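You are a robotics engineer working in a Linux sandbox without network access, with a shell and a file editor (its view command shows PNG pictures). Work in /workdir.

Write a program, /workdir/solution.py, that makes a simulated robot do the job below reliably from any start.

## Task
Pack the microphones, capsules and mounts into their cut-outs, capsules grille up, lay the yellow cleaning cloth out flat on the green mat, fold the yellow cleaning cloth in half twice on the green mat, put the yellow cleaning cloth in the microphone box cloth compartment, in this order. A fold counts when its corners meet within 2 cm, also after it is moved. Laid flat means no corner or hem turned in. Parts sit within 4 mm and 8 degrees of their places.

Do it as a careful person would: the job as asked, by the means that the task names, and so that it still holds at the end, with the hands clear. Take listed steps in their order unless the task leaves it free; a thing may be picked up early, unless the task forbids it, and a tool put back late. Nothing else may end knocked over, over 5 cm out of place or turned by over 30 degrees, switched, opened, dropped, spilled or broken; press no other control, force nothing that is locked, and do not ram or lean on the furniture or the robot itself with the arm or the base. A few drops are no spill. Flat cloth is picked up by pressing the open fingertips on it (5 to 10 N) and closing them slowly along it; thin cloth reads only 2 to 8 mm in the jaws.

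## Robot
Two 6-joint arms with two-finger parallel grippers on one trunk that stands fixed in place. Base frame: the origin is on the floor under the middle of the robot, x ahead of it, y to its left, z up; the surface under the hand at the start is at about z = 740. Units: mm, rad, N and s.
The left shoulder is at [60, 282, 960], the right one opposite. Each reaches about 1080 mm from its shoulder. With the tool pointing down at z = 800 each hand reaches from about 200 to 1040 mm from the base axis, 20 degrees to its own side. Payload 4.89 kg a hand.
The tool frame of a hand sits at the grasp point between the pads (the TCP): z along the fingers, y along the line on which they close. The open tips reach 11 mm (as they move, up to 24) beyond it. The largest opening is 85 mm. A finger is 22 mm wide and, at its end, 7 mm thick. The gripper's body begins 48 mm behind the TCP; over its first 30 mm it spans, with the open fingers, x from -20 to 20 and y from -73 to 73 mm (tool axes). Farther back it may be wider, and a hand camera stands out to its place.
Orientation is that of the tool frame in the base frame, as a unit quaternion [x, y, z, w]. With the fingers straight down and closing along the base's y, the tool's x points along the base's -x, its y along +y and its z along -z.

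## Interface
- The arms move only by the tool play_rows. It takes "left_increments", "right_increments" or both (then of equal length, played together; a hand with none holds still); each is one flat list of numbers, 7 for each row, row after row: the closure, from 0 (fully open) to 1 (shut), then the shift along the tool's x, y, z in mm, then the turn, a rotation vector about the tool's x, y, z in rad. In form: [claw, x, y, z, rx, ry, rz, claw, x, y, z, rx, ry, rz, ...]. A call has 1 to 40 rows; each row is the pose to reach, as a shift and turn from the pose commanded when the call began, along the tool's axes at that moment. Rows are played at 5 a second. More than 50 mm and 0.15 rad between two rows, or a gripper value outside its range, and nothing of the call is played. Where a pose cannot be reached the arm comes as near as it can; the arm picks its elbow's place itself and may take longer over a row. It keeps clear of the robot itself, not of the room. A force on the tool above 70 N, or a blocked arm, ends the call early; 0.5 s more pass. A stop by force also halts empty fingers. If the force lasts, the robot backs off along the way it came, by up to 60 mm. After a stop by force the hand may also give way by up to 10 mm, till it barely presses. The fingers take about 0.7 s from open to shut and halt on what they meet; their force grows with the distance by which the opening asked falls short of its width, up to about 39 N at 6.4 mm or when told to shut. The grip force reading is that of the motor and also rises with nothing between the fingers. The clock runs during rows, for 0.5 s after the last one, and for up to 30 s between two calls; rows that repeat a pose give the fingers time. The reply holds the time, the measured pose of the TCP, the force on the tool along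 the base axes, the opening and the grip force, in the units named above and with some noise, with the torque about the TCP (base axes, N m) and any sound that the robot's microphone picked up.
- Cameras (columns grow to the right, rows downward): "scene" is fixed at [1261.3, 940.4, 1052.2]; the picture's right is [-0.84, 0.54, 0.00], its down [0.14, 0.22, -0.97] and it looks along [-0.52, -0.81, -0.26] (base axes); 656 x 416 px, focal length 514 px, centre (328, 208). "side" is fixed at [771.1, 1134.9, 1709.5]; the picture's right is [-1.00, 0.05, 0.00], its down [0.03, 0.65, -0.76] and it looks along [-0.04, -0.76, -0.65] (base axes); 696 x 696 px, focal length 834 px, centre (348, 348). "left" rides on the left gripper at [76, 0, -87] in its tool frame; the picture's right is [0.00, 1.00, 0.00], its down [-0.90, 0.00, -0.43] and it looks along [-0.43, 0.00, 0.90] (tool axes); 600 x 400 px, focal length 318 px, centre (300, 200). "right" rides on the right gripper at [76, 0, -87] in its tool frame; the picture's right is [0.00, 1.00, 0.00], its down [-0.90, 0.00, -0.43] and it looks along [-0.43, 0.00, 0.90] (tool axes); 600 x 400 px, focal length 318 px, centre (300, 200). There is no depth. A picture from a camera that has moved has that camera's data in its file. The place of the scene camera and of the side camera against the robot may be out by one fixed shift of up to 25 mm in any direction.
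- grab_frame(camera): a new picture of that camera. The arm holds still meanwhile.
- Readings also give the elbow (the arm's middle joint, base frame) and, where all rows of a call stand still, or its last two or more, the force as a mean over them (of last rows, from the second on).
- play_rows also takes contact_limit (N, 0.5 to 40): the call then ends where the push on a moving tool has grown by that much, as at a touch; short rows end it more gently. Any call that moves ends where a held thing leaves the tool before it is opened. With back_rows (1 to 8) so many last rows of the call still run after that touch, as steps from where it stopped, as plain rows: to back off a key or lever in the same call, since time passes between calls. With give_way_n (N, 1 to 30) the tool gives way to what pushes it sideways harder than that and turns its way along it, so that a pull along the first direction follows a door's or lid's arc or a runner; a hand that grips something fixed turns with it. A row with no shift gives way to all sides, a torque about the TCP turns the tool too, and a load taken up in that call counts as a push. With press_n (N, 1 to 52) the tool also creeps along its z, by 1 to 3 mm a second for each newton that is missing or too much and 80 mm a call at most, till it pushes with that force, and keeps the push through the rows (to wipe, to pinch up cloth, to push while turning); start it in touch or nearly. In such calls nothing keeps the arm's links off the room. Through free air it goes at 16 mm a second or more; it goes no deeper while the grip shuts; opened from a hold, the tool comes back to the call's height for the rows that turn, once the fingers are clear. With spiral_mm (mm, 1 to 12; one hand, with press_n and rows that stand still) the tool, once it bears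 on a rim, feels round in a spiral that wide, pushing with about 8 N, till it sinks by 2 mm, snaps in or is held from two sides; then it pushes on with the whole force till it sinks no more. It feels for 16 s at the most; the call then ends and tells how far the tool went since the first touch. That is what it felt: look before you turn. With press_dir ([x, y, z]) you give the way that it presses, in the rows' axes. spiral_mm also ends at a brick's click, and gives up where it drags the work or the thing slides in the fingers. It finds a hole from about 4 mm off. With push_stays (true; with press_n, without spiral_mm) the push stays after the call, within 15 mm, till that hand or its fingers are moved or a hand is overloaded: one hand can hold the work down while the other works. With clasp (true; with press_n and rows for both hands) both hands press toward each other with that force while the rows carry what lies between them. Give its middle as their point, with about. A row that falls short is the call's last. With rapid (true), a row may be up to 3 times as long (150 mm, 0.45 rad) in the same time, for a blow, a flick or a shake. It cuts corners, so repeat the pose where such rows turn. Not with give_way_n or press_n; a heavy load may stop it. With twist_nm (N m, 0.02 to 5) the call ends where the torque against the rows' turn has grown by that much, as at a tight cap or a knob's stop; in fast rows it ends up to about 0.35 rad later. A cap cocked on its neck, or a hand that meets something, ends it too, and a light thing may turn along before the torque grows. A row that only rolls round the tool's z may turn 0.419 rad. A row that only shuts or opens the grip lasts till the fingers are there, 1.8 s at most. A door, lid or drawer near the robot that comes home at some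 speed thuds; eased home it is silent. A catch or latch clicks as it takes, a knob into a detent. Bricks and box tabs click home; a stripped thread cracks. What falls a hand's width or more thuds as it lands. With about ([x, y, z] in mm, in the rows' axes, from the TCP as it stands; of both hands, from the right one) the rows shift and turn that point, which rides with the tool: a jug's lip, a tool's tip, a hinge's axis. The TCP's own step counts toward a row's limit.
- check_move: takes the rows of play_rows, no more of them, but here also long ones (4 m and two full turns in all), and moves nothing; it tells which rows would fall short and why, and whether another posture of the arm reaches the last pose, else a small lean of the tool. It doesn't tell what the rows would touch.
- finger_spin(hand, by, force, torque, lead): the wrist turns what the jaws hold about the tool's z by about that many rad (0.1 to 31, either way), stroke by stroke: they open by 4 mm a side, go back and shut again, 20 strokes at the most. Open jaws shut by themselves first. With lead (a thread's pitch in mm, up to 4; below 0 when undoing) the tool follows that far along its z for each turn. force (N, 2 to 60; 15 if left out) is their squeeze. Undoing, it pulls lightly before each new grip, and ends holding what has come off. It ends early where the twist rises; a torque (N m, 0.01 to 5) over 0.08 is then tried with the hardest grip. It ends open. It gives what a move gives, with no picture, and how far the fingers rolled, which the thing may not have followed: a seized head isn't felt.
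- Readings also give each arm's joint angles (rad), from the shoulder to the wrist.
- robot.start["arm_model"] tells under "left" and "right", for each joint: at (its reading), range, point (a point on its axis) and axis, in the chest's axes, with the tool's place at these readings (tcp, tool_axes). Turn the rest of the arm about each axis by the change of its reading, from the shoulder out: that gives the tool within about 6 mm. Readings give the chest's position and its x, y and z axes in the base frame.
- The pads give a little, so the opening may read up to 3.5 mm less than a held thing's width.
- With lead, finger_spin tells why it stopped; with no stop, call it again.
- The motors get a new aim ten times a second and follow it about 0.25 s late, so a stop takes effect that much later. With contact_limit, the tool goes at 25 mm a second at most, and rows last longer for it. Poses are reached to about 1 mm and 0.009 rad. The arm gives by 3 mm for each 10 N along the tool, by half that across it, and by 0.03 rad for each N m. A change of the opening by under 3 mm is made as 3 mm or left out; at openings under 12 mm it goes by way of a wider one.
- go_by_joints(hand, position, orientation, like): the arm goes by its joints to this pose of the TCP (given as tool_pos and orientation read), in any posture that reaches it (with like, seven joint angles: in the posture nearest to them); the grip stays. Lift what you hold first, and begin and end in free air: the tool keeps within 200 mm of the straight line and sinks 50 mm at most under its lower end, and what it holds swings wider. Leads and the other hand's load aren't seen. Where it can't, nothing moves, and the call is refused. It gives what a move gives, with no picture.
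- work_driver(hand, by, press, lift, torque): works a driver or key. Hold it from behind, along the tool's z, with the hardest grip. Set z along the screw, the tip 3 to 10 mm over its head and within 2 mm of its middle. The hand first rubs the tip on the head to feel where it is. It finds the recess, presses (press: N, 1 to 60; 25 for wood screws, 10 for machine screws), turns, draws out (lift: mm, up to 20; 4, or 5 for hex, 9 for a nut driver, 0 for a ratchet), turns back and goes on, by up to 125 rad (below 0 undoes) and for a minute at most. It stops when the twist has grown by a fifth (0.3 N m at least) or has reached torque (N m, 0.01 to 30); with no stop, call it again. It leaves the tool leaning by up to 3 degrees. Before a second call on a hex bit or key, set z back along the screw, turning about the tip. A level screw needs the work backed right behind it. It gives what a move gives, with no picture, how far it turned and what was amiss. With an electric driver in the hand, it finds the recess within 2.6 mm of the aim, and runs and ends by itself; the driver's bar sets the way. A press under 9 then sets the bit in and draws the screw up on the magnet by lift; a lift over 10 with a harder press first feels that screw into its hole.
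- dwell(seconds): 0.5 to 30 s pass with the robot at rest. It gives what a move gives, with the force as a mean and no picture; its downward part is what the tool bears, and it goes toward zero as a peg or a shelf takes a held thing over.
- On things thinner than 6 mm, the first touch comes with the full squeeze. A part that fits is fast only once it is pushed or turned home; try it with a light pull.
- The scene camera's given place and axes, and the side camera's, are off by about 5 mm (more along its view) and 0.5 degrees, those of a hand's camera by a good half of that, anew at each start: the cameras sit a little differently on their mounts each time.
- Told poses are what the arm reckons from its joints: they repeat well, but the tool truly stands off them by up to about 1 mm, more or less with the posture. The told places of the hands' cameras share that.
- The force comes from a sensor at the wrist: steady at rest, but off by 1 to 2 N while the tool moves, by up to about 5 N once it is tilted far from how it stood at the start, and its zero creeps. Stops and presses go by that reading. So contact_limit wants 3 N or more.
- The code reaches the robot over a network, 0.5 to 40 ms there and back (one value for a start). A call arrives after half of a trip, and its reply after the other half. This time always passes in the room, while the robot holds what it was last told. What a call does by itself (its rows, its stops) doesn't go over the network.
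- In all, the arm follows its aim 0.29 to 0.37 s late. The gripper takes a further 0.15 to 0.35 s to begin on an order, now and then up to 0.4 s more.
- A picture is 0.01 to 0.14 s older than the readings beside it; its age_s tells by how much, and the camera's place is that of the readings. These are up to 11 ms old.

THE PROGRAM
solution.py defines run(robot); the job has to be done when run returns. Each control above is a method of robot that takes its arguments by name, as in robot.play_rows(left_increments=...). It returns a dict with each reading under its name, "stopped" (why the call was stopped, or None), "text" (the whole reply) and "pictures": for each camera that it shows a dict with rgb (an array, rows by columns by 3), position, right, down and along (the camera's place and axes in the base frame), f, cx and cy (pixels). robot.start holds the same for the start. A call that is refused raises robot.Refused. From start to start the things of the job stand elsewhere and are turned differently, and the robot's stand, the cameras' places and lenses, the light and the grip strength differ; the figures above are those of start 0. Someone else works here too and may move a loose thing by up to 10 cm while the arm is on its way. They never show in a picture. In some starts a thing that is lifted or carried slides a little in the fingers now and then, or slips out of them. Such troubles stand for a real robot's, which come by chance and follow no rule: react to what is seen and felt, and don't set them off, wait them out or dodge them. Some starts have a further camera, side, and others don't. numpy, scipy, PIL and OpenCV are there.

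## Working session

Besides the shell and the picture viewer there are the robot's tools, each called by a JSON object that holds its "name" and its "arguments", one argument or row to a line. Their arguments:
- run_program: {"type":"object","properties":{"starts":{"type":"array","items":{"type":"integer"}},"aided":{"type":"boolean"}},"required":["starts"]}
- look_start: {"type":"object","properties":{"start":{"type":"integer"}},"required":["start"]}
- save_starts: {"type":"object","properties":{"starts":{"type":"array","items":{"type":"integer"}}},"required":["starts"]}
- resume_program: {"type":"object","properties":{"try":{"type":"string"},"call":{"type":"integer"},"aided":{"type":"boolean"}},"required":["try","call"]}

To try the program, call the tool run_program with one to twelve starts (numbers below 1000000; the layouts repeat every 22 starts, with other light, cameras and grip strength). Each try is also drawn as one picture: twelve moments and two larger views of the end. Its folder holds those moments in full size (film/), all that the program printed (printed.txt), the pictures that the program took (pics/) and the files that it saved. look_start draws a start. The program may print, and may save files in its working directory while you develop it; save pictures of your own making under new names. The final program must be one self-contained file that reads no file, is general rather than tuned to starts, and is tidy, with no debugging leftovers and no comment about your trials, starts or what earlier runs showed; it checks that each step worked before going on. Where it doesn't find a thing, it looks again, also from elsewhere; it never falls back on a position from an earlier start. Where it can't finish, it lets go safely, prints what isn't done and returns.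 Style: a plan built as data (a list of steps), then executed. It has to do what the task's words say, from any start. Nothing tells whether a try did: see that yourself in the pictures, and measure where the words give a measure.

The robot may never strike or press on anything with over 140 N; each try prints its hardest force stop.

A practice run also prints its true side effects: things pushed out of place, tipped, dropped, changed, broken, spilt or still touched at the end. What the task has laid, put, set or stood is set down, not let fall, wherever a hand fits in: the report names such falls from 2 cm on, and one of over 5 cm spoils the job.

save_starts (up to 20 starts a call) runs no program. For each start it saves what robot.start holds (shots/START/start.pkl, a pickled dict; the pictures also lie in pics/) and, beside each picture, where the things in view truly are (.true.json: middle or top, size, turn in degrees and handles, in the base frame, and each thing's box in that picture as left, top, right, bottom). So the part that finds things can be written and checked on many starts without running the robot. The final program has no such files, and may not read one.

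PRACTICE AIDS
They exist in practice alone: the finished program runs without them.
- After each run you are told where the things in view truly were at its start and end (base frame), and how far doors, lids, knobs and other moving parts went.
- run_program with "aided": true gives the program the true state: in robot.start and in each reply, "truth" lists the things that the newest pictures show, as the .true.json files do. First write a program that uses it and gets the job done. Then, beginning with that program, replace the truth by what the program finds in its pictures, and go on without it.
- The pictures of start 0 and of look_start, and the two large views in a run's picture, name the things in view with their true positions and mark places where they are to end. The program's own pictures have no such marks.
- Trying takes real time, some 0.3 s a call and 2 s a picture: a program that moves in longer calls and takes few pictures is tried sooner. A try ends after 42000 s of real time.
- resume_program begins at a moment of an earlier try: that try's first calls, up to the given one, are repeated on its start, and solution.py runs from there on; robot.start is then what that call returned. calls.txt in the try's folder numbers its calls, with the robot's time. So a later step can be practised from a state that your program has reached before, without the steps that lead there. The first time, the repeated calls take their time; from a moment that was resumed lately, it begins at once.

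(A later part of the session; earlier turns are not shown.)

```bash
cd /workdir; cat fin/a_motion.py fin/e_scene.py
```

```text
"""Packs a microphone kit, then lays out, folds and stows its cleaning cloth, guided by the hands' cameras."""
import itertools
from collections import namedtuple
from functools import partial

import cv2
import numpy as np
from scipy import ndimage, optimize
from scipy.spatial.transform import Rotation

HANDS = ("left", "right")
UP = np.array([0.0, 0.0, 1.0])
TIP = 24.0            # the shut fingertips end this far beyond the TCP
FULL_OPEN = 85.0
TABLE = 740.0
CAMERA = np.array([76.0, 0.0, -87.0 - TIP])       # from the fingertips, in the tool's axes


class Halt(Exception):
    """A step cannot go on."""


# ---------------------------------------------------------------- geometry and motion

def other_than(hand):
    return HANDS[hand == HANDS[0]]


def unit(v):
    return np.asarray(v, float) / max(np.linalg.norm(v), 1e-9)


def heading(angle):
    return np.array([np.cos(angle), np.sin(angle), 0.0])


def angle_of(v):
    return float(np.arctan2(v[1], v[0]))


def wrap(angle, period=2 * np.pi):
    return (angle + period / 2) % period - period / 2


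def at(point, z):
    return np.array([point[0], point[1], z], float)


def turn(vector):
    return Rotation.from_rotvec(vector).as_matrix()


def tool_down(yaw, lean=0.0):
    """Tool axes with the camera looking toward `yaw`, the fingers leaning that way by `lean`."""
    return turn(UP * yaw) @ turn([0.0, -lean, 0.0]) @ np.diag([-1.0, 1.0, -1.0])


class Arm:
    """Geometry of one arm and the pose and opening that it was last told."""
    UPPER_ARM, FOREARM = 425.0, 392.0
    LONGEST, SHORTEST, ROLL = 806.0, 170.0, 2.9

    def __init__(self, name, start):
        self.name = name
        points = np.array(start["arm_model"][name]["point"], float)
        self.base = points[0] + np.array(start["chest position"], float)
        self.offset = 135.0 * np.sign(points[0][1])
        self.opening = min(start[name + "_opening"], FULL_OPEN)
        self.sync(start)

    def sync(self, reply):
        self.axes = Rotation.from_quat(reply[self.name + "_orientation"]).as_matrix()
        self.tip = np.array(reply[self.name + "_tool_pos"], float) + TIP * self.axes[:, 2]

    def bearing(self, point):
        return angle_of(point - self.base)

    def wrist(self, tip, axes):
        """The way that the arm points, the way of the wrist's link, and the wrist's place from the shoulder."""
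        last = tip - (242.0 + TIP) * axes[:, 2] - self.base
        radius = max(np.hypot(last[0], last[1]), abs(self.offset))
        ahead = heading(angle_of(last) + np.arcsin(self.offset / radius))
        link = unit(np.cross(axes[:, 2], np.cross(UP, ahead)))
        return ahead, link, last - 100.0 * link

    def posture(self, tip, axes):
        """Distance from the shoulder to the wrist, and the roll of the last joint."""
        ahead, link, wrist = self.wrist(tip, axes)
        span = np.hypot(wrist @ ahead, wrist[2])
        return (span if wrist @ ahead > 0 else 0.0), np.arctan2(-link @ axes[:, 1], -link @ axes[:, 0])

    def reaches(self, tip, axes, margin=0.0):
        span, roll = self.posture(tip, axes)
        return self.SHORTEST + margin <= span <= self.LONGEST - margin and abs(roll) <= self.ROLL

    def stretched(self, tip, axes):
        """The axes, leaned along the arm by as little as brings the tip within reach."""
        span = self.posture(tip, axes)[0]
        if self.SHORTEST <= span <= self.LONGEST:
            return axes
        hinge = np.cross(heading(self.bearing(tip)), UP) * (1.0 if span > self.LONGEST else -1.0)
        best, least = axes, np.inf
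        for lean in np.arange(0.01, 1.0, 0.01):
            leaned = turn(hinge * lean) @ axes
            if leaned[2, 2] > -0.55:
                break
            span = self.posture(tip, leaned)[0]
            miss = max(span - self.LONGEST, self.SHORTEST - span)
            if miss < least:
                best, least = leaned, miss
            if miss <= 0:
                break
        return best

    def upright(self, point, yaw, wish=0.0, most=0.5):
        """The lean about the closing line, as near to the wish as may be, that reaches down to this point; or None."""
        for lean in sorted(np.arange(-most, most + 0.01, 0.02), key=lambda lean: abs(lean - wish)):
            if all(self.reaches(point + UP * rise, tool_down(yaw, lean), 3.0) for rise in (0, 30)):
                return lean
        return None

    def body(self, tip, axes, opening):
        """Balls (x, y, z, radius) that stand for the hand with its camera, the wrist and the forearm."""
        half = opening / 2
        fingers = [(half + 4, -12, 13), (half + 10, -40, 16), (18 + 0.9 * half, -55, 20), (45 + 0.24 * half, -88, 22)]
        hand = np.array([(0, sign * y, z, radius) for y, z, radius in fingers for sign in (-1, 1)] + [
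            (0, 0, -95, 32), (0, 0, -135, 42), (-45, 0, -110, 22), (*CAMERA, 24), (0, 0, -180, 45), (0, 0, -266, 55)], float)
        hand[:, :3] = tip + hand[:, :3] @ axes.T
        ahead, _, wrist = self.wrist(tip, axes)
        end = ahead * (wrist @ ahead) + UP * wrist[2]
        span = np.clip(np.linalg.norm(end), self.SHORTEST, self.LONGEST)
        rise = np.arctan2(end[2], end @ ahead) + np.arccos(
            (self.UPPER_ARM ** 2 + span ** 2 - self.FOREARM ** 2) / (2 * self.UPPER_ARM * span))
        elbow = self.UPPER_ARM * (np.cos(rise) * ahead + np.sin(rise) * UP)
        links = np.r_[[wrist, (wrist + end) / 2], np.linspace(end, elbow, 7)]
        return np.r_[hand, np.c_[self.base + links, np.full(len(links), 52.0)]]

    def spelled(self, tip, axes):
        """A pose as tip, lean and yaw; between two of them the roll goes the way round that the last joint allows."""
        lean = unit(np.cross(-UP, axes[:, 2])) * np.arccos(np.clip(-axes[2, 2], -1.0, 1.0))
        free = self.bearing(tip) + wrap(self.posture(tip, axes)[1])
        return np.r_[tip, lean, free + wrap(angle_of(-(turn(-lean) @ axes)[:, 0]) - free)]


class Rig:
    """Moves the fingertips of one or both hands through waypoints in the base frame."""

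    def __init__(self, robot):
        self.robot = robot
        self.reply = robot.start
        self.arms = {name: Arm(name, robot.start) for name in HANDS}

    def read(self, hand, what):
        return self.reply[f"{hand}_{what}"]

    def gap(self, rows):
        """The least distance between the arms in these rows; a hand without rows stands still."""
        one, other = (np.array([arm.body(*pose) for pose in rows.get(hand, [(arm.tip, arm.axes, arm.opening)])])
                      for hand, arm in self.arms.items())
        one, other = one[:, :, None], other[:, None]
        return (np.linalg.norm(one[..., :3] - other[..., :3], axis=-1) - one[..., 3] - other[..., 3]).min()

    def rows(self, ways, step):
        """Rows (tip, axes, opening) for each hand; the hands pass their waypoints together."""
        last = {hand: (self.arms[hand].tip, self.arms[hand].axes, self.arms[hand].opening) for hand in ways}
        rows = {hand: [last[hand]] for hand in ways}
        for index in range(max(map(len, ways.values()))):
            ends = {}
            for hand, way in ways.items():
                given = tuple(way[min(index, len(way) - 1)]) + (None, None)
                goal = tuple(old if new is None else new for old, new in zip(last[hand], given))
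                ends[hand] = [np.r_[self.arms[hand].spelled(*pose[:2]), pose[2]] for pose in (last[hand], goal)]
                last[hand] = goal
            count = max(max(np.linalg.norm((end - start)[:3]) / step, np.linalg.norm((end - start)[3:7]) / 0.14, 1.0)
                        for start, end in ends.values())
            for share in np.linspace(0.0, 1.0, int(np.ceil(count - 1e-6)) + 1)[1:]:
                goals = {}
                for hand, (start, end) in ends.items():
                    mix = start + share * (end - start)
                    goals[hand] = mix[:3], self.arms[hand].stretched(mix[:3], turn(mix[3:6]) @ tool_down(mix[6])), mix[7]
                self.extend(rows, goals)
        return {hand: own[1:] for hand, own in rows.items()}

    @staticmethod
    def extend(rows, goals):
        """Adds each hand's goal to its rows, in as many steps as the robot needs."""
        starts = {hand: rows[hand][-1] for hand in goals}
        spins = {hand: Rotation.from_matrix(goals[hand][1] @ starts[hand][1].T).as_rotvec() for hand in goals}
        count = int(max(max((np.linalg.norm(goals[hand][0] - starts[hand][0]) + TIP * np.linalg.norm(spin)) / 49.5,
                            np.linalg.norm(spin) / 0.148) for hand, spin in spins.items())) + 1
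        for share in np.arange(1, count + 1) / count:
            for hand, (tip, axes, opening) in starts.items():
                rows[hand].append((tip + share * (goals[hand][0] - tip), turn(share * spins[hand]) @ axes,
                                   opening + share * (goals[hand][2] - opening)))

    def play(self, rows, **options):
        """Plays the rows and returns why they were stopped, or None."""
        for first in range(0, max(map(len, rows.values())), 40):
            increments = {}
            for hand, own in rows.items():
                arm, flat = self.arms[hand], []
                for tip, axes, opening in own[first:first + 40]:
                    flat.append(np.clip(1.0 - opening / FULL_OPEN, 0.0, 1.0))
                    flat.extend(arm.axes.T @ (tip - arm.tip - TIP * (axes[:, 2] - arm.axes[:, 2])))
                    flat.extend(Rotation.from_matrix(arm.axes.T @ axes).as_rotvec())
                increments[hand + "_increments"] = [float(value) for value in flat]
            self.reply = self.robot.play_rows(**increments, **options)
            stopped = self.reply["stopped"]
            for hand, own in rows.items():
                arm = self.arms[hand]
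                arm.tip, arm.axes, arm.opening = own[first:first + 40][-1]
                miss = np.linalg.norm(arm.tip - TIP * arm.axes[:, 2] - self.read(hand, "tool_pos"))
                if miss > 15.0 and not stopped:
                    stopped = f"the {hand} hand fell short"
            if stopped or "press_n" in options:
                for hand in rows:
                    self.arms[hand].sync(self.reply)
            if stopped:
                return stopped
        return None

    def move(self, step=45.0, hold=0, options=None, **ways):
        """ways: for each hand a list of (tip, axes, opening); None keeps what was before."""
        rows = self.rows(ways, step)
        if self.gap(rows) < min(-6.0, self.gap({}) - 3.0):
            log("MEET", round(self.gap(rows)), round(self.gap({})))
            return "the arms would meet"
        return self.play({hand: own + own[-1:] * hold for hand, own in rows.items()}, **(options or {}))

    def picture(self, camera):
        return self.robot.grab_frame(camera=camera)["pictures"][camera]


# ---------------------------------------------------------------- looking

HOVER = 78.0                      # the open fingertips over the table, for a close look into the box


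def must(stopped):
    if stopped:
        raise Halt(stopped)


class Scene:
    """Takes the hands' cameras round, and keeps where the box, the mat and the cloth were last seen."""

    def __init__(self, robot):
        self.rig = Rig(robot)
        self.arms = self.rig.arms
        self.errors = {}
        self.outline = box_outline()
        self.box = self.mat = self.cloth = self.last_outline = None

    def on_mat(self, x, y, z=0.0):
        return placed(self.mat, [x, y, z])

    def rest_pose(self, hand):
        base = self.arms[hand].base
        return at(base + [340.0, -0.1 * base[1], 0.0], TABLE + 300), tool_down(0.0), FULL_OPEN

    def go(self, hand, tip, axes, opening=FULL_OPEN):
        """Through free air to this pose, while the other hand goes to rest."""
        def move(names):
            ways = {}
            for name in names:
                arm, goal = self.arms[name], (tip, axes, opening) if name == hand else self.rest_pose(name)
                if name == hand or np.linalg.norm(goal[0] - arm.tip) > 10:
                    ways[name] = [(at(arm.tip, max(min(goal[0][2], TABLE + 110), arm.tip[2])),), goal]
            return ways and self.rig.move(hold=2, **ways)

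        for order in ([HANDS], [[other_than(hand)], [hand]], [[hand], [other_than(hand)]]):
            if not any(map(move, order)):
                self.arms[hand].sync(self.rig.reply)
                return
        raise Halt(f"the {hand} hand is held up on its way")

    def picture(self, hand):
        picture = dict(self.rig.picture(hand), opening=self.arms[hand].opening)
        return remounted(picture, self.errors.get(hand, np.zeros(6)))

    def look(self, hand, target, height, yaw=None):
        """A picture from so high over the table, with the target in the middle of the free view."""
        arm = self.arms[hand]
        bearing = arm.bearing(at(target, 0))
        views = []
        for lean, lower in itertools.product(np.arange(-0.3, 0.61, 0.03), (0, 40, 80, 120, 200)):
            axes = turn(np.cross(heading(bearing), UP) * lean) @ tool_down(bearing if yaw is None else yaw, -0.1)
            ray = axes @ unit([-0.215, 0.0, 1.0])
            tip = at(target, TABLE) + ray * max(height - lower, 200) / ray[2] - axes @ CAMERA
            views.append((abs(lean) + lower / 250 + 9 * (not arm.reaches(tip, axes, 8.0)), tip, axes))
        _, tip, axes = min(views, key=lambda view: view[0])
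        self.go(hand, tip, axes)
        return self.picture(hand)

    def scan(self):
        """Pictures of the table from high up near the robot, one after the other."""
        for hand, yaw, lean in [("left", -0.4, 0.15), ("right", 0.3, 0.15), ("left", 0.4, 0.15),
                                ("right", -0.4, 0.15), ("left", -1.2, -0.2), ("left", 1.2, -0.2)]:
            self.go(hand, at(self.arms[hand].base * [1, 0.55, 1] + [440.0, 0, 0], TABLE + 430), tool_down(yaw, lean))
            yield self.picture(hand)

    def nearer_hand(self, point):
        return min(HANDS, key=lambda hand: np.linalg.norm(point[:2] - self.arms[hand].base[:2]) - 120 * (hand == "left"))

    def locate_box(self):
        for picture in self.scan():
            rough = find_box(picture, [650, 0], 600)
            if rough is None:
                continue
            near = self.look(self.nearer_hand(rough), rough, 400)
            rough = find_box(near, rough, 150)
            if rough is not None:
                box, share, _ = fit_outline([near], self.outline, rough, (8, 4, 2))
                log("box", box, share)
                if share > 0.5:
                    self.box = box
                    return self.calibrate(self.nearer_hand(box))
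        raise Halt("the box is not to be seen")

    def calibrate(self, hand):
        """Finds, once, how the hand's camera truly sits, from views of the box with the hand turned and shifted."""
        if hand in self.errors:
            return
        arm, spot = self.arms[hand], placed(self.box, [0, -70, HOVER])
        ahead = heading(arm.bearing(spot))
        while arm.posture(spot, tool_down(0.0))[0] > arm.LONGEST - 25:
            spot = spot - 10 * ahead
        aside, pictures = 80 * np.cross(UP, ahead), []
        for shift, yaw in [(0, -1.7), (aside + 60 * UP, 0), (0, 0), (60 * UP - aside, 0), (0, 1.7)]:
            self.go(hand, spot + shift, tool_down(angle_of(ahead) + yaw))
            pictures.append(self.picture(hand))
        box, share, error = fit_outline(pictures, self.outline, self.box, (14, 7, 3, 2), True)
        log("calib", hand, box[:2], np.degrees(box[2]).round(2), round(share, 2), error[:3], np.degrees(error[3:]).round(2).tolist())
        if share < 0.62:
            raise Halt("the views of the box do not agree")
        self.box, self.errors[hand] = box, error

    def track_box(self, picture):
        """Updates the box's pose; False if the picture does not show it where it was."""
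        box, share, _ = fit_outline([picture], self.outline, self.box, (5, 3, 2))
        log("track", (box - self.box)[:2], np.degrees(box[2] - self.box[2]).round(2), round(share, 2))
        if share > 0.4:
            self.box = box
        return share > 0.4

    def inspect(self, attempt=0):
        """A picture of the whole box; each further attempt looks from elsewhere."""
        for _ in range(3):
            hand = min(self.errors, key=lambda name: np.linalg.norm(self.arms[name].base[:2] - self.box[:2]))
            bearing = self.arms[hand].bearing(at(self.box, 0))
            yaw = bearing + wrap(self.box[2] - bearing, np.pi) + (0.0, 1.2, -1.2)[attempt % 3]
            picture = self.look(hand, self.box, 340 + 60 * (attempt % 2), yaw)
            if self.track_box(picture):
                return picture
            self.locate_box()
        raise Halt("the box is not where it seemed to be")

    def locate_mat(self):
        if "left" not in self.errors:
            self.inspect()
            self.calibrate("left")
        for picture in self.scan():
            chart = Chart(picture, np.array([650.0, 0, 0]), 700.0, 0.0, 5.0)
            for green in blobs(chart.shows("green"), 400)[:1]:
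                around = chart.points[green].mean(0)
                mat, share = find_mat(self.look("left", around, 560), around)
                log("mat", mat, share)
                if share > 0.45:
                    self.mat = mat
                    return
        raise Halt("the mat is not to be seen")

    def see_cloth(self, height=540.0, level=1.0, swing=0.0):
        """The outline of the whole cloth, whose edge lies at this level, seen from so high above."""
        around = self.on_mat(0, 100) if self.cloth is None else self.cloth
        elsewhere = itertools.cycle([self.on_mat(0, 300), self.on_mat(200, 0), self.on_mat(-100, -200), at(self.box, TABLE)])
        for attempt in range(9):
            yaw = self.mat[2] + swing + (0.0, 0.7, -0.5)[attempt % 3]
            picture = self.look("left", around - height / 22 * heading(yaw), min(height + 35 * attempt, 680), yaw)
            outline, whole = yellow_area(picture, around, height=level)
            if outline is None:
                around, height = next(elsewhere), max(height, 540.0)
                continue
            self.cloth = (outline.min(0) + outline.max(0)) / 2
            if whole and np.linalg.norm(self.cloth - around) < 120:
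                self.last_outline = outline
                return outline
            around = self.cloth
        raise Halt("the cloth is not to be seen")
```

```bash
cd /workdir; cat fin/b_vision.py fin/c_kit.py
```

```text
# ---------------------------------------------------------------- pictures

def project(picture, points):
    """Pixels at which the picture shows these points."""
    rel = np.asarray(points, float) - picture["position"]
    depth = np.maximum(rel @ picture["along"], 1e-3)
    return np.stack([picture["cx"] + picture["f"] * (rel @ picture["right"]) / depth,
                     picture["cy"] + picture["f"] * (rel @ picture["down"]) / depth], -1) - 0.5


def rays(picture, pixels):
    pixels = np.asarray(pixels, float) + 0.5
    return (picture["along"] + (pixels[..., :1] - picture["cx"]) / picture["f"] * picture["right"]
            + (pixels[..., 1:] - picture["cy"]) / picture["f"] * picture["down"])


def on_level(picture, pixels, z):
    """Where the rays through these pixels meet the level z."""
    ray = rays(picture, pixels)
    return picture["position"] + ray * ((z - picture["position"][2]) / np.minimum(ray[..., 2:], -1e-3))


def remounted(picture, error):
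    """The picture with its camera shifted and turned by this error of its mount."""
    axes = np.c_[picture["right"], picture["down"], picture["along"]]
    right, down, along = (axes @ turn(error[3:])).T
    return dict(picture, position=picture["position"] + axes @ error[:3], right=right, down=down, along=along)


def sample(image, pixels):
    pixels = np.asarray(pixels, np.float32)
    return cv2.remap(image, pixels[..., 0], pixels[..., 1], cv2.INTER_LINEAR, borderMode=cv2.BORDER_REPLICATE)


def in_sight(picture, pixels, border=2.0):
    """Which of these pixels lie in the picture and are not hidden by the fingers."""
    height, width = picture["rgb"].shape[:2]
    column, row = pixels[..., 0], pixels[..., 1]
    inside = (column > border) & (column < width - 1 - border) & (row > border) & (row < height - 1 - border)
    side, down = (column - picture["cx"]) / picture["f"], (row - picture["cy"]) / picture["f"]
    if picture.get("opening", FULL_OPEN) < FULL_OPEN - 1:
        return inside & (down < 0.04)
    return inside & ((down < 0.125) | (abs(side) < 0.31))


def placed(pose, points):
    """Base-frame points from points given in the frame of a pose (x, y, yaw) on the table."""
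    return np.asarray(points, float) @ turn(UP * pose[2]).T + at(pose, TABLE)


def within(pose, points):
    return (np.asarray(points, float) - at(pose, TABLE)) @ turn(UP * pose[2])


class Chart:
    """A picture redrawn as seen from straight above, true to scale at one height over the table."""

    def __init__(self, picture, pose, half, height=0.0, scale=2.0):
        self.pose, self.half, self.height, self.scale = pose, half, height, scale
        count = int(round(2 * half / scale)) + 1
        self.points = self.point(np.dstack(np.meshgrid(np.arange(count), np.arange(count))))
        pixels = project(picture, self.points)
        self.seen = in_sight(picture, pixels)
        self.rgb = sample(picture["rgb"].astype(np.float32), pixels)
        self.hue = self.rgb / (self.rgb.sum(2, keepdims=True) + 10.0)

    def point(self, cells):
        flat = np.asarray(cells, float) * self.scale - self.half
        return placed(self.pose, np.concatenate([flat, np.full_like(flat[..., :1], self.height)], -1))

    def cell(self, points):
        return (within(self.pose, points)[..., :2] + self.half) / self.scale

    def shows(self, *colours):
        red, green, blue = np.moveaxis(self.hue, 2, 0)
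        masks = {
            "blue": (blue - red > 0.09) & (blue - green > 0.03),
            "green": (green - red > 0.05) & (green - blue > 0.04),
            "yellow": (green - blue > 0.19) & (red > green),
            "wood": (red - blue > 0.09) & (green - blue > 0.025) & (green - blue < 0.17) & (red - green < 0.17),
            "grey": (abs(red - blue) < 0.08) & (abs(green - (red + blue) / 2) < 0.03),
        }
        return self.seen & np.any([masks[colour] for colour in colours], axis=0)


def match(picture, around, half, height, colours, pattern, least):
    """The pose round this point at which the pattern's weights, one layer for each colour, suit the picture best."""
    scale, reach = 5.0, 56
    chart = Chart(picture, np.r_[around[:2], 0.0], half + scale * reach, height, scale)
    layers = [chart.shows(*colour.split()).astype(np.float32) for colour in colours]
    grid = np.dstack(np.meshgrid(*[np.arange(-reach, reach + 1) * scale] * 2))
    best, pose = least, None
    for yaw in np.radians(np.arange(0, 360, 4)):
        weights = np.float32(pattern(*np.moveaxis(grid @ turn(UP * yaw)[:2, :2], 2, 0)))
        score = sum(cv2.matchTemplate(layer, weight, cv2.TM_CCORR) for layer, weight in zip(layers, weights))
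        _, top, _, cell = cv2.minMaxLoc(score / np.maximum(weights, 0).sum())
        if top > best:
            best, pose = top, np.r_[chart.point(np.add(cell, reach))[:2], yaw]
    return pose


def blobs(mask, least):
    """The connected parts of the mask with at least so many cells, largest first."""
    labels, _ = ndimage.label(mask)
    sizes = np.bincount(labels.ravel())[1:]
    return [labels == index + 1 for index in np.argsort(-sizes) if sizes[index] >= least]


# ---------------------------------------------------------------- outlines

SHADES = {"red": (1, 0, 0), "less red": (-1, 0, 0), "blue": (0, 0, 1), "warm": (0.5, 0, -0.5), "cool": (-0.7, 0, 0.7)}


def side(start, end, count, heights, shade):
    """Points of a straight edge with the outside to its right.

    Each is (x, y, normal x, normal y, height seen from outside, height seen from inside, shade),
    where the shade is the mix of colours that is stronger on the outside.
    """
    normal = np.cross(unit(at(np.subtract(end, start), 0)), UP)[:2]
    return [(*point, *normal, *heights, *SHADES[shade]) for point in np.linspace(start, end, count)]


def rectangle(middle, half, inset, spacing, heights, shade):
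    points = []
    for quarter in range(4):
        out, along = heading(quarter * np.pi / 2)[:2], heading((quarter + 1) * np.pi / 2)[:2]
        reach = abs(along) @ half - inset
        centre = np.add(middle, out * (abs(out) @ half))
        count = int(np.clip(2 * reach / spacing, 5, 12))
        points += side(centre - along * reach, centre + along * reach, count, heights, shade)
    return points


def circle(middle, radius, heights, shade, sense=1.0):
    normals = [heading(angle)[:2] for angle in np.arange(16) * np.pi / 8]
    return [(*(middle + radius * n), *(sense * n), *heights, *SHADES[shade]) for n in normals]


def find_edges(picture, outline, pose, reach):
    """For each point of the outline, the strongest fitting edge within `reach` pixels."""
    normals = np.c_[outline[:, 2:4], np.zeros(len(outline))]
    outside = ((within(pose, picture["position"])[:2] - outline[:, :2]) * outline[:, 2:4]).sum(1) > 0
    points = np.c_[outline[:, :2], np.where(outside, outline[:, 4], outline[:, 5])]
    pixels = project(picture, placed(pose, points))
    along = project(picture, placed(pose, points + np.cross(UP, normals))) - pixels
    along /= np.linalg.norm(along, axis=1, keepdims=True)
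    across = along[:, ::-1] * [-1, 1]
    across *= np.sign(((project(picture, placed(pose, points + normals)) - pixels) * across).sum(1))[:, None]
    offsets = np.arange(-reach - 1, reach + 1.01, 0.5)
    line = pixels[:, None] + offsets[:, None] * across[:, None]
    rgb = picture["rgb"].astype(np.float32)
    colours = sum(sample(rgb, line + shift * along[:, None]) for shift in (-1.5, 0, 1.5)) / 3
    profile = (colours * outline[:, None, 6:]).sum(2)
    rise = profile[:, 2:] - profile[:, :-2]
    peak = np.clip(rise.argmax(1), 1, rise.shape[1] - 2)
    before, top, after = (rise[np.arange(len(peak)), peak + shift] for shift in (-1, 0, 1))
    offset = offsets[peak + 1] + 0.25 * (before - after) / np.minimum(before - 2 * top + after, -1e-6)
    visible = in_sight(picture, pixels, reach + 3)
    found = visible & (top >= np.maximum(np.maximum(before, after), 0.045 * colours.mean((1, 2)) + 0.5))
    return points[found], (pixels + offset[:, None] * across)[found], across[found], visible.sum()


def tamed(misses):
    """Residuals in which the outliers count for little."""
    return np.sign(misses) * np.sqrt(np.log1p(misses ** 2))


def fit_outline(pictures, outline, pose, reaches=(6, 3, 2), calibrate=False):
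    """Pose of an outline that suits the pictures, the share of it confirmed, and the camera's error."""
    spread = np.array([20, 20, 0.3] + [2.0, 2.0, 4.0, 0.003, 0.003, 0.003] * calibrate)
    guess = np.r_[pose[:3], np.zeros(6 * calibrate)]
    value = guess

    def views(value):
        return [remounted(picture, value[3:]) for picture in pictures] if calibrate else pictures

    def misses(value, edges):
        return np.concatenate([((project(view, placed(value, points)) - pixels) * across).sum(1)
                               for view, (points, pixels, across, _) in zip(views(value), edges)])

    for reach in reaches:
        edges = [find_edges(view, outline, value, reach) for view in views(value)]
        value = optimize.least_squares(lambda v: np.r_[tamed(misses(v, edges) / (0.2 * reach)), (v - guess) / spread],
                                       value, x_scale=spread).x
    share = (abs(misses(value, edges)) < 1.0).sum() / max(sum(edge[3] for edge in edges), 12)
    return value[:3], share, value[3:]


# ---------------------------------------------------------------- the box and its parts

FLOOR, FOAM, RIM = 8.0, 18.0, 28.0            # heights over the table
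BOX_HALF, INNER_HALF = (125.0, 170.0), (119.0, 164.0)
DIVIDER, COMPARTMENT = -40.5, 63.0            # along the box's y
COMPARTMENT_HALF = (119.0, 101.0)
CUT_OUTS = {                                  # x, y, and the yaw of the part's long side
    "microphone": [(-45.4, -78.5, 0.0), (-45.4, -128.5, 0.0)],
    "capsule": [(45.8, -78.5, 0.0), (45.8, -128.5, 0.0)],
    "mount": [(90.8, -73.5, np.pi / 2), (90.8, -133.5, np.pi / 2)],
}
SIZES = {"microphone": (120.0, 20.0, 20.0), "capsule": (21.0, 21.0, 28.0), "mount": (32.0, 20.0, 33.0)}


def compartment_of(box):
    return np.r_[placed(box, [0, COMPARTMENT, 0])[:2], box[2]]


def box_outline():
    points = rectangle((0, -103.4), (118.5, 60.1), 18, 12, (RIM, FOAM), "warm")
    points += rectangle((0, 62.8), (118.5, 100.8), 18, 12, (RIM, FLOOR), "warm")
    for x, y, _ in CUT_OUTS["microphone"]:
        points += rectangle((x, y), (61.0, 11.1), 3, 8, (FOAM, FOAM), "red")
    for x, y, _ in CUT_OUTS["capsule"]:
        points += circle((x, y), 10.8, (FOAM, FOAM), "red")
    for x, y, _ in CUT_OUTS["mount"]:
        points += rectangle((x, y), (10.4, 16.5), 3, 8, (FOAM, FOAM), "red")
    return np.array(points)


def find_box(picture, around, half):
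    """Rough pose of the box from the colours of its compartment, foam and divider, or None."""
    def pattern(x, y):
        inner = (abs(x) < INNER_HALF[0]) & (abs(y) < INNER_HALF[1])
        rim = (abs(x) < BOX_HALF[0] + 12) & (abs(y) < BOX_HALF[1] + 12) & ~inner
        return [(inner & (y > DIVIDER)) - 2.0 * rim, (inner & (y < DIVIDER)) - 2.0 * rim, 3.0 * (inner & (abs(y - DIVIDER) < 4))]

    return match(picture, around, half, FOAM, ("blue yellow", "grey", "wood"), pattern, 0.4)


Part = namedtuple("Part", "kind pose level")


def top_outline(kind, level):
    """The edges of a part's top that show on any ground: grille, stud, or the two ends."""
    top = (level + SIZES[kind][2],) * 2
    if kind == "capsule":
        return np.array(circle((0, 0), 8.6, top, "red"))
    if kind == "mount":
        return np.array(circle((0, 0), 4.8, top, "less red"))
    return np.array(side((59.5, -3), (59.5, 3), 6, top, "less red") + side((-59.5, 3), (-59.5, -3), 6, top, "less red"))


def level_at(box, point):
    """Height over the table of what a part stands on at this point."""
    x, y, _ = within(box, point)
    if abs(x) > BOX_HALF[0] or abs(y) > BOX_HALF[1]:
        return 0.0
    sunk = any(np.hypot(x - cut[0], y - cut[1]) < 6 for cuts in CUT_OUTS.values() for cut in cuts)
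    return FLOOR if sunk or y > DIVIDER else FOAM


def peaks(score, least, apart):
    rows, columns = np.nonzero((score > least) & (score == ndimage.maximum_filter(score, apart)))
    return sorted(zip(columns, rows), key=lambda cell: -score[cell[::-1]])[:6]


def rings(light):
    """Cells round which the bright ring of a capsule shows."""
    x, y = np.meshgrid(*[np.arange(-14, 15)] * 2)
    radius, sector = np.hypot(x, y), np.floor(np.arctan2(y, x) * 4 / np.pi) % 8
    steps = []
    for index in range(8):
        bands = [(sector == index) & (abs(radius - middle) < 0.9) for middle in (9.6, 5.5, 13.0)]
        ring, inside, outside = (cv2.filter2D(light, -1, (band / band.sum()).astype(np.float32)) for band in bands)
        steps.append(ring - np.maximum(inside, outside))
    return peaks(np.sort(steps, axis=0)[1:4].mean(0), 0.3, 11)


def studs(light, chart, compartment):
    """Cells at which the stud of a mount shows: a bright spot that is brass, or sits on black amid the blue."""
    red, green, blue = np.moveaxis(cv2.blur(chart.hue, (3, 3)), 2, 0)
    brass = (green - blue > 0.07 + 0.8 * (red - green)) & (green - blue > 0.13) & (red > green) & (light > 1.2)
    black = compartment & (abs(blue - red) < 0.07) & (light < 0.9)
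    brassy, on_black, dark = (ndimage.uniform_filter(mask.astype(float), size)
                              for mask, size in ((brass, 15), (black, 31), ((light < 1.25) & chart.seen, 25)))
    glow = ndimage.gaussian_filter(np.minimum(light, 2.2) + brass, 3.0)
    return peaks(glow * ((brassy > 0.02) | (on_black > 0.15)) * (dark > 0.5), 1.4, 21)


def mount_pose(picture, middle, level, on_blue):
    """The pose round this stud at which the base's edges and the bright ends of the cross-bolt show best."""
    base = np.array(rectangle((0, 0), (15.8, 9.8), 2, 3, (level + 0.5, level + 13.5), "cool" if on_blue else "blue"))
    red = cv2.blur(picture["rgb"][..., 0].astype(np.float32), (5, 5))
    poses, edges, bolts = [np.r_[middle[:2], yaw] for yaw in np.arange(24) * np.pi / 24], [], []
    for pose in poses:
        points, pixels, _, _ = find_edges(picture, base, pose, 3)
        edges.append((np.linalg.norm(project(picture, placed(pose, points)) - pixels, axis=1) < 1.5).sum())
        bolts.append(sample(red, project(picture, placed(pose, [[[0, -8, level + 23], [0, 8, level + 23]]]))).min())
    pose = poses[np.argmax(np.array(edges) + (4.0 if on_blue else 30.0) * np.array(bolts) / max(max(bolts), 1.0))]
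    return fit_outline([picture], np.r_[top_outline("mount", level), base], pose, (3, 2))[0] if on_blue else pose


def find_parts(picture, box):
    """The parts that the picture shows standing, or for a microphone lying, in or beside the box."""
    chart = Chart(picture, box, 290.0, FLOOR + 24.0, 1.0)
    local = within(box, chart.points)
    inner = chart.seen & (abs(local[..., :2]) < INNER_HALF).all(2)
    if inner.sum() < 1000:
        return []
    light = (chart.rgb[..., 0] / np.median(chart.rgb[..., :2][inner]) * chart.seen).astype(np.float32)
    guesses = []
    metal = (light > 1.3) & (abs(chart.hue[..., 0] - chart.hue[..., 2] - 0.035) < 0.09)
    metal = ndimage.binary_opening(ndimage.binary_closing(metal, np.ones((4, 4))), np.ones((4, 4)))
    for blob in blobs(metal, 600):
        cell, size, degrees = cv2.minAreaRect(cv2.findNonZero(blob.astype(np.uint8)))
        if 100 < max(size) < 145 and min(size) < 32:
            guesses.append(("microphone", cell, box[2] + np.radians(degrees + 90 * (size[1] > size[0]))))
    guesses += [("capsule", cell, 0.0) for cell in rings(light)]
    guesses += [("mount", cell, 0.0) for cell in studs(light, chart, inner & (local[..., 1] > DIVIDER + 10))]
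    parts = []
    for kind, cell, yaw in guesses:
        pixel = project(picture, chart.point(cell))
        level = level_at(box, on_level(picture, pixel, TABLE + FLOOR + SIZES[kind][2]))
        middle = on_level(picture, pixel, TABLE + level + SIZES[kind][2] - 5.0 * (kind == "microphone"))
        if any(clearance(middle, part.pose, np.divide(SIZES[part.kind][:2], 2)) < 6 for part in parts):
            continue
        pose, share, _ = fit_outline([picture], top_outline(kind, level), np.r_[middle[:2], yaw], (5, 3, 2))
        if kind == "microphone":
            pose = np.r_[(middle + heading(yaw) * (heading(yaw) @ at(pose - middle, 0)))[:2], yaw]
        if share > {"microphone": 0.45, "capsule": 0.8, "mount": 0.3}[kind]:
            if kind == "mount":
                pose = mount_pose(picture, pose, level, level == FLOOR and within(box, middle)[1] > DIVIDER)
            parts.append(Part(kind, pose, level))
    return parts


def clearance(points, pose, half):
    """Distance of the points from a rectangle, negative inside."""
    excess = abs(within(pose, points)[..., :2]) - half
    return np.linalg.norm(np.maximum(excess, 0), axis=-1) + np.minimum(excess.max(-1), 0)
```

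```bash
cd /workdir; cat fin/f_pack.py fin/d_cloth.py
```

```text
# ---------------------------------------------------------------- packing

GRIP_HEIGHT = {"microphone": 8.0, "capsule": 13.0, "mount": 15.5}     # fingertips over the part's underside
GRIP_WIDTH = {"microphone": 20.0, "capsule": 21.0, "mount": 12.0}
CARRY = 46.0                      # a carried part's underside over the table
PROBES = [(0, 0), (1, 0), (-1, 0), (0, 1), (0, -1), (1, 1), (-1, -1), (1, -1), (-1, 1), (2, 0), (-2, 0), (0, 2), (0, -2)]


class Packer:
    """Moves the parts into their cut-outs, and the box over the table."""

    def __init__(self, scene):
        self.scene, self.rig, self.arms = scene, scene.rig, scene.arms
        self.packed = set()
        self.home = None

    def cut_out(self, kind, index):
        x, y, yaw = CUT_OUTS[kind][index]
        return np.r_[placed(self.scene.box, [x, y, 0])[:2], self.scene.box[2] + yaw]

    def finger_room(self, part, yaw, others):
        """The gap that is left beside the fingers when they touch the part."""
        box, width = self.scene.box, GRIP_WIDTH[part.kind] / 2 + 7.0
        corners = placed(np.r_[part.pose[:2], yaw], [(x, y, 0) for x in (-11, 0, 11) for y in (-width, width)])
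        gaps = [clearance(corners, other.pose, np.divide(SIZES[other.kind][:2], 2)).min() for other in others]
        if part.level + GRIP_HEIGHT[part.kind] < RIM + 2:
            x, y, _ = within(box, corners).T
            walls = abs(clearance(corners, box, np.add(INNER_HALF, 3))) - 3
            gaps += [walls.min(), np.where(abs(x) < INNER_HALF[0], abs(y - DIVIDER) - 3, np.inf).min()]
        return min(gaps, default=np.inf)

    def plan_grasp(self, part, goal, others):
        """Hand, tool yaw at the part, tool yaw at the goal, and lean. A microphone keeps the way that its head points."""
        if part.kind == "capsule":
            pairs = [(yaw, yaw + more) for yaw in np.radians(np.arange(0, 360, 15)) for more in (0.0, 0.5, -0.5, 1.0, -1.0)]
        else:
            pairs = [(part.pose[2] + first, goal[2] + second) for first in (0, np.pi) for second in (0, np.pi)]
        tips, choices = (at(part.pose, TABLE + 16), at(goal, TABLE + 16)), []
        for (hand, arm), yaws in itertools.product(self.arms.items(), pairs):
            for lean in sorted(np.arange(-0.5, 0.51, 0.05), key=abs):
                if all(arm.reaches(tip + UP * rise, tool_down(yaw, lean), 6.0) for tip, yaw in zip(tips, yaws) for rise in (0, 60)):
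                    rolls = [arm.posture(tip, tool_down(yaw, lean))[1] for tip, yaw in zip(tips, yaws)]
                    cost = (6 * abs(lean) + 0.5 * abs(rolls[1] - rolls[0]) + 0.1 * np.abs(rolls).sum()
                            + 0.8 * (hand not in self.scene.errors) + 0.1 * (hand == "right")
                            + 0.5 * max(0.0, 8.0 - self.finger_room(part, yaws[0], others))
                            + 5.0 * (part.kind == "microphone" and np.cos(yaws[1] - yaws[0]) < 0))
                    choices.append((cost, hand, *yaws, lean))
                    break
        if not choices:
            raise Halt(f"the {part.kind} is out of reach")
        return min(choices)[1:]

    def seated(self, picture, kind, index):
        """Whether the picture shows the part's top just where it is when the part sits in this cut-out."""
        goal = self.cut_out(kind, index)
        pose, share, _ = fit_outline([picture], top_outline(kind, FLOOR), goal, (4, 3, 2))
        marks = {"microphone": [(x, 0) for x in range(-40, 41, 10)], "mount": [(0, 0), (2, 0), (-2, 0)],
                 "capsule": [9.6 * heading(angle)[:2] for angle in np.arange(12) * np.pi / 6]}[kind]
        top = project(picture, placed(pose, [[(*mark, FLOOR + SIZES[kind][2]) for mark in marks]]))
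        foam = project(picture, placed(self.scene.box, [[(x, -103.5, FOAM) for x in range(-100, 101, 10)]]))
        red = picture["rgb"][..., 0].astype(np.float32)
        glow = np.median(sample(red, top)) / np.median(sample(red, foam)[in_sight(picture, foam)])
        log("seated?", kind, index, (pose - goal)[:2], round(share, 2), round(glow, 2))
        return np.linalg.norm((pose - goal)[:2]) < 2.5 and share > 0.55 and glow > 1.2

    def pack(self, kind, index):
        for attempt in range(8):
            if (kind, index) in self.packed:
                return
            parts = find_parts(self.scene.inspect(attempt), self.scene.box)
            goal = self.cut_out(kind, index)
            taken = [self.cut_out(kind, other) for name, other in self.packed if name == kind]
            loose = [part for part in parts if part.kind == kind
                     and all(np.linalg.norm(part.pose[:2] - pose[:2]) > 8 for pose in taken)]
            if loose:
                part = min(loose, key=lambda part: np.linalg.norm(part.pose[:2] - goal[:2]))
                if self.transfer(part, index, [other for other in parts if other is not part]):
                    self.packed.add((kind, index))
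                    return
        raise Halt(f"the {kind} did not go into its cut-out")

    def check(self):
        """Looks whether all parts still sit in their cut-outs; those that don't count as unpacked again."""
        doubtful = set(self.packed)
        for attempt in range(4):
            picture = self.scene.inspect(attempt)
            doubtful = {place for place in doubtful if not self.seated(picture, *place)}
            if not doubtful:
                return
        self.packed -= doubtful
        raise Halt("a part has left its cut-out")

    def transfer(self, part, index, others):
        """One try at bringing the part into its cut-out; tells whether it sits there."""
        kind, scene, rig = part.kind, self.scene, self.rig
        for _ in range(3):
            hand, yaw, last_yaw, lean = self.plan_grasp(part, self.cut_out(kind, index), others)
            scene.calibrate(hand)
            scene.go(hand, at(part.pose, TABLE + HOVER + part.level - FLOOR), tool_down(yaw, lean))
            picture = scene.picture(hand)
            if not scene.track_box(picture):
                return False
            if np.linalg.norm(part.pose[:2] - self.cut_out(kind, index)[:2]) < 6 and self.seated(picture, kind, index):
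                return True
            near = [seen for seen in find_parts(picture, scene.box)
                    if seen.kind == kind and np.linalg.norm(seen.pose[:2] - part.pose[:2]) < 15]
            if not near:
                return False
            part, twist = near[0], 0.0 if kind == "capsule" else wrap(near[0].pose[2] - part.pose[2], np.pi)
            if abs(twist) < 0.15:
                break
        arm, yaw, last_yaw = self.arms[hand], yaw + twist, last_yaw - scene.box[2]
        opening = GRIP_WIDTH[kind] + np.clip(2 * self.finger_room(part, yaw, others) - 4, 6, 16)
        tip, axes = at(part.pose, TABLE + part.level + GRIP_HEIGHT[kind] + 11 * abs(np.sin(lean))), tool_down(yaw, lean)
        log("grasp", kind, hand, np.degrees([yaw, twist, lean]), opening, within(scene.box, tip))
        if not self.grasp(hand, tip, axes, opening, GRIP_WIDTH[kind]):
            return False
        ahead, grip = heading(yaw) @ (arm.tip - at(part.pose, 0)), arm.tip[2] - TABLE - part.level
        over = at(self.cut_out(kind, index), TABLE + CARRY + grip)
        stopped = rig.move(step=22, hold=2, **{hand: [(at(arm.tip, over[2]),), (over, tool_down(last_yaw + scene.box[2], lean))]})
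        if rig.read(hand, "opening") < GRIP_WIDTH[kind] - 5:
            log("lost it")
            self.let_go(hand, 30.0)
            return False
        if not stopped and scene.track_box(scene.picture(hand)):
            last_yaw += scene.box[2]
            goal = at(self.cut_out(kind, index), TABLE + FLOOR + grip) + ahead * heading(last_yaw)
            if self.insert(hand, goal, tool_down(last_yaw, lean), max(0.0, FOAM - FLOOR + 0.5 - GRIP_HEIGHT[kind])):
                self.let_go(hand, GRIP_WIDTH[kind] + 9)
                scene.go(hand, at(goal, TABLE + HOVER), arm.axes)
                picture = scene.picture(hand)
                return scene.track_box(picture) and self.seated(picture, kind, index)
        log("put back")
        if not rig.move(step=22, **{hand: [(at(arm.tip, over[2]),), (at(tip, over[2]), axes)]}):
            rig.move(step=3, options={"contact_limit": 4}, **{hand: [(tip,)]})
        self.let_go(hand, opening)
        return False

    def grasp(self, hand, tip, axes, opening, width):
        """Comes down from above and shuts the fingers; True if they then hold a thing of this width."""
        rig, arm = self.rig, self.arms[hand]
        must(rig.move(step=8, hold=1, **{hand: [(tip + UP * 29, axes, opening)]}))
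        arm.sync(rig.reply)
        if not rig.move(hold=1, options={"contact_limit": 5}, **{hand: [(tip, axes)]}):
            rig.move(**{hand: [(None, None, 0.0)]})
            arm.sync(rig.reply)
            if abs(rig.read(hand, "opening") - width) < 4:
                return True
        self.let_go(hand, opening)
        return False

    def insert(self, hand, tip, axes, shy):
        """Lowers the held part into its cut-out, feeling round for it; tells whether it went in."""
        arm, depth = self.arms[hand], FOAM - FLOOR
        self.rig.move(step=10, hold=2, options={"contact_limit": 5}, **{hand: [(tip + UP * (depth + 4), axes)]})
        arm.sync(self.rig.reply)
        for x, y in PROBES:
            goal = tip + 0.9 * (x * unit(at(axes[:, 0], 0)) + y * axes[:, 1])
            if x or y:
                self.rig.move(hold=1, **{hand: [(arm.tip + UP * 2.5,), (at(goal, arm.tip[2] + 2.5), axes)]})
            self.rig.move(step=1.2, options={"contact_limit": 3.5}, **{hand: [(at(goal, arm.tip[2] - 0.5), axes), (goal + UP * shy,)]})
            log("probe", x, y, np.array(self.rig.read(hand, "tool_pos")) + TIP * axes[:, 2] - tip, self.rig.read(hand, "ft_torque"))
            if arm.tip[2] - tip[2] < depth - 3.5:
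                return True
        return False

    def let_go(self, hand, opening):
        arm = self.arms[hand]
        self.rig.move(**{hand: [(None, None, opening)]})
        self.rig.move(step=15, **{hand: [(at(arm.tip, max(arm.tip[2], TABLE + 55)),)]})

    # ------------------------------------------------------------ moving the box

    def parking(self):
        """The nearest pose for the box, over bare table, that leaves the mat free and the compartment within reach."""
        scene, bare = self.scene, False
        for y in (-500, -230):
            chart, seen = bare_table(scene.look("right", scene.on_mat(100, y), 520, scene.mat[2] + np.pi / 2), scene.mat, scene.box)
            bare = bare | seen
        solid = ndimage.binary_opening(~bare, np.ones((2, 1))) | ndimage.binary_opening(~bare, np.ones((1, 2)))
        room = np.float32(chart.scale * ndimage.distance_transform_edt(~ndimage.binary_propagation(solid, mask=~bare)))
        rim = np.array(rectangle((0, 0), BOX_HALF, 0, 25, (0, 0), "red"))[:, :3] * [1, 1, 0]
        shifts = np.array([scene.on_mat(x, y) - scene.on_mat(0, 0) for x in range(-300, 451, 15) for y in range(-330, 100, 15)])

        def swept(points, twist, share=1.0):
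            return placed(scene.box + [0, 0, share * twist], points) + share * shifts[:, None]

        choices = []
        for twist in np.radians(np.arange(-60, 61, 10)):
            cost = np.linalg.norm(shifts, axis=1) + 200 * abs(twist)
            for share in (0.25, 0.5, 0.75, 1.0):
                cost += 20 * np.maximum(14 * min(1, 2 * share) - sample(room, chart.cell(swept(rim, twist, share))), 0).sum(1)
            x, y, _ = np.moveaxis(within(scene.mat, swept(rim, twist)), 2, 0)
            cost += 10 * np.maximum(np.minimum(y + 238, 250 - x), 0).max(1)
            middle = swept([[0, COMPARTMENT, 0]], twist)[:, 0, :2]
            cost += 3 * sum(np.maximum(np.linalg.norm(middle - arm.base[:2], axis=1) - 820, 0) for arm in self.arms.values())
            choices.append((cost.min(), *shifts[cost.argmin(), :2], twist))
        log("parking", within(scene.mat, at(scene.box + min(choices)[1:], 0))[:2], np.array(min(choices)) * [1, 1, 1, 57.3])
        return scene.box + min(choices)[1:]

    def slide_box(self, goal, tolerance):
        """Slides the box by its divider to this pose."""
        scene = self.scene

        def pose(box):
            return placed(box, [0, DIVIDER, FOAM + 2.5 + 11 * abs(np.sin(lean))]), tool_down(box[2] + side, lean)

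        for attempt in range(6):
            scene.inspect(attempt)
            goal = np.r_[goal[:2], scene.box[2] + wrap(goal[2] - scene.box[2])]
            log("box miss", np.linalg.norm((goal - scene.box)[:2]), np.degrees(goal[2] - scene.box[2]))
            if np.linalg.norm((goal - scene.box)[:2]) + 150 * abs(goal[2] - scene.box[2]) < tolerance:
                return
            choices = []
            for (hand, arm), side, lean in itertools.product(self.arms.items(), (0, np.pi), np.arange(-0.5, 0.51, 0.05)):
                poses = [pose(box) for box in np.linspace(scene.box, goal, 4)]
                rolls = np.array([arm.posture(*each)[1] for each in poses])
                if np.ptp(rolls) < 2.5 and all(arm.reaches(tip + UP * rise, axes, 6) for tip, axes in poses for rise in (0, 55)):
                    choices.append((6 * abs(lean) + 0.1 * abs(rolls).max() + 0.8 * (hand not in scene.errors), hand, side, lean))
            if not choices:
                break
            _, hand, side, lean = min(choices)
            tip, axes = pose(scene.box)
            scene.go(hand, at(tip, TABLE + HOVER), axes)
            if hand in scene.errors and not scene.track_box(scene.picture(hand)):
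                continue
            if self.grasp(hand, *pose(scene.box), 24.0, 4.5):
                self.rig.move(step=12, hold=1, **{hand: [pose(goal)]})
                scene.box = goal
                self.let_go(hand, 24.0)
        raise Halt("the box does not come to its place")

    def park_box(self):
        self.scene.inspect()
        if self.home is None:
            self.home = self.scene.box
        self.slide_box(self.parking(), 15.0)

    def return_box(self):
        if self.home is not None:
            self.slide_box(self.home, 8.0)


# ---------------------------------------------------------------- the mat and the cloth

MAT_HALF = (185.0, 200.0)         # the mat's x points away from the robot, its y to the left
SIDE = 292.0                      # of the square cloth


def find_mat(picture, around):
    """Pose of the mat and the share of its edge that the picture confirms."""
    def pattern(x, y):
        beyond = np.maximum(abs(x) - MAT_HALF[0], abs(y) - MAT_HALF[1])
        return [(beyond < 0) - 3.0 * ((beyond > 0) & (beyond < 30)), -3.0 * (beyond < 0)]

    pose = match(picture, around, 250, 0.0, ("green", "wood"), pattern, 0.2)
    if pose is None:
        return None, 0.0
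    outline = np.array(rectangle((0, 0), MAT_HALF, 10, 20, (0, 0), "red"))
    fits = [fit_outline([picture], outline, pose + [0, 0, yaw], (12, 6, 3))[:2] for yaw in (0, np.pi / 2)]
    pose, share = max(fits, key=lambda fit: fit[1])
    return pose + [0, 0, np.pi * (heading(pose[2]) @ at(pose, 0) < 0)], share


def yellow_area(picture, around, half=450.0, height=1.0):
    """The outline of the largest yellow area as points 1 mm apart, and whether all of it is in sight."""
    chart = Chart(picture, np.r_[around[:2], 0.0], half, height, half / 450.0)
    found = blobs(ndimage.binary_opening(chart.shows("yellow"), iterations=2), 1500)
    ground = chart.shows("green", "wood")
    if not found or not ground.any():
        return None, False
    red, green, blue = np.moveaxis(chart.hue, 2, 0)
    pale = chart.seen & (green - blue > np.median((green - blue)[ground]) + 0.05) & (red - green < 0.8 * (green - blue))
    pale = ndimage.binary_closing(pale & ndimage.binary_dilation(found[0], iterations=40), iterations=2)
    mask = blobs(pale | found[0], 1)[0]
    contour = max(cv2.findContours(mask.astype(np.uint8), cv2.RETR_EXTERNAL, cv2.CHAIN_APPROX_NONE)[0], key=len)
    points = chart.point(ndimage.gaussian_filter1d(contour[::-1, 0].astype(float), 1.0, axis=0, mode="wrap"))
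    way = np.r_[0, np.cumsum(np.linalg.norm(np.diff(points, axis=0), axis=1))]
    points = np.stack([np.interp(np.arange(way[-1]), way, axis) for axis in points.T], 1)
    return points, not (mask & ~ndimage.binary_erosion(chart.seen, iterations=3)).any()


def bare_table(picture, mat, box):
    """A chart round the mat, and its cells on which nothing but the box stands."""
    chart = Chart(picture, mat, 760.0, 0.0, 2.0)
    wood, light, warmth = chart.shows("wood"), chart.rgb.sum(2), cv2.blur(chart.hue[..., 0] - chart.hue[..., 2], (3, 3))
    beside = wood & (clearance(chart.points, box, BOX_HALF) < 100)
    bare = wood & (light > 0.5 * np.median(light[beside])) & (warmth > 0.7 * np.median(warmth[beside]))
    bare |= clearance(chart.points, mat, MAT_HALF) < 8
    solid = placed(box, [(x * BOX_HALF[0], y * BOX_HALF[1], z) for x in (-1, 1) for y in (-1, 1) for z in (0, RIM + 8)])
    hull = cv2.convexHull(chart.cell(on_level(picture, project(picture, solid), TABLE)).round().astype(np.int32))
    hidden = cv2.fillConvexPoly(np.zeros(bare.shape, np.uint8), hull, 1)
    return chart, bare & ~chart.shows("yellow") | ndimage.binary_dilation(hidden, iterations=4)


Corner = namedtuple("Corner", "point out angle gap hems lengths")


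def straight_run(points):
    """A point on, the direction of and the length of the straight line with which these points begin."""
    best = None
    for count in range(20, len(points), 4):
        part = points[5:count]
        middle = part.mean(0)
        along = np.linalg.svd(part - middle, full_matrices=False)[2][0]
        if best and abs((part - middle) @ np.cross(UP, along)).max() > 1.5 + 0.012 * count:
            break
        if count <= 40:
            line = middle, along * np.sign(along @ (part[-1] - part[0]))
        best = (*line, float(count))
    return best


def corners_of(outline):
    """The outline's tips; `gap` tells by how much a tip falls short of the point where its two sides meet."""
    before, after = np.roll(outline, 16, 0) - outline, np.roll(outline, -16, 0) - outline
    bend = np.pi - np.arctan2(np.cross(after, before)[:, 2], (after * before).sum(1)) % (2 * np.pi)
    corners = []
    for index in np.flatnonzero((bend > 0.6) & (bend == ndimage.maximum_filter1d(bend, 25, mode="wrap"))):
        ahead = np.roll(outline, -index, 0)
        (first, one, long_one), (second, other, long_other) = (straight_run(way[:330]) for way in (ahead, ahead[::-1]))
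        meet = first + one * np.cross(second - first, other)[2] / max(np.cross(one, other)[2], 0.2)
        out = unit(np.cross(other - one, UP)) * -1.0
        gap = (meet - ahead[0]) @ out
        point = meet if np.linalg.norm(meet - ahead[0]) < 5 else ahead[0]
        corners.append(Corner(point, out, np.arccos(np.clip(one @ other, -1, 1)), gap, (one, other), (long_one, long_other)))
    return corners


def edge_point(path, distance, sense):
    """The first point of the outline, walked in this sense, that lies so far from its beginning, as a tip that is no corner."""
    index = int(np.argmax(np.linalg.norm(path - path[0], axis=1) > distance))
    along = sense * unit(path[(index + 15) % len(path)] - path[index - 15])
    return Corner(path[index], np.cross(along, UP), np.pi, 0.0, (along, -along), (0.0, 0.0))


def trueness(corner):
    """From 0 to 1: how much the tip looks like a corner of the cloth itself."""
    square = np.exp(-((corner.angle - np.pi / 2) / 0.3) ** 2)
    sharp = np.exp(-(max(corner.gap - 2.0, 0.0) / 3.0) ** 2)
    return square * sharp * np.sqrt(np.minimum(corner.lengths, 80).sum() / 160)


def area_of(outline):
    return abs(np.cross(outline - outline[0], np.roll(outline, 1, 0) - outline[0])[:, 2].sum()) / 2


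def quadrangle(outline, mat):
    """Corners where the sides of an open or folded cloth meet: near right, far right, far left and near left."""
    flat = within(mat, outline)[:, :2]
    rough = cv2.boxPoints(cv2.minAreaRect(np.float32(flat)))
    rough = rough[np.argsort([angle_of(point - rough.mean(0)) for point in rough])]
    lines = []
    for start, end in zip(np.roll(rough, 1, 0), rough):
        length = np.linalg.norm(end - start)
        along, off = ((flat - start) @ axis for axis in (unit(end - start), unit(end - start)[::-1] * [-1, 1]))
        near = flat[(abs(along - length / 2) < length / 2 - 15) & (abs(off) < 45)]
        dx, dy, x, y = cv2.fitLine(np.float32(near if len(near) > 10 else [start, end]), cv2.DIST_HUBER, 1.5, 0.01, 0.01).ravel()
        lines.append(np.cross([x, y, 1.0], [x + dx, y + dy, 1.0]))
    meets = np.cross(lines, np.roll(lines, -1, 0))
    points = placed(mat, np.c_[meets[:, :2] / meets[:, 2:], np.zeros(4)])
    corners = []
    for point, *others in zip(points, np.roll(points, -1, 0), np.roll(points, 1, 0)):
        hems = [unit(other - point) for other in others]
        out = -unit(hems[0] + hems[1])
        corners.append(Corner(point, out, np.arccos(hems[0] @ hems[1]), -((outline - point) @ out).max(),
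                              hems, [np.linalg.norm(other - point) for other in others]))
    return corners
```

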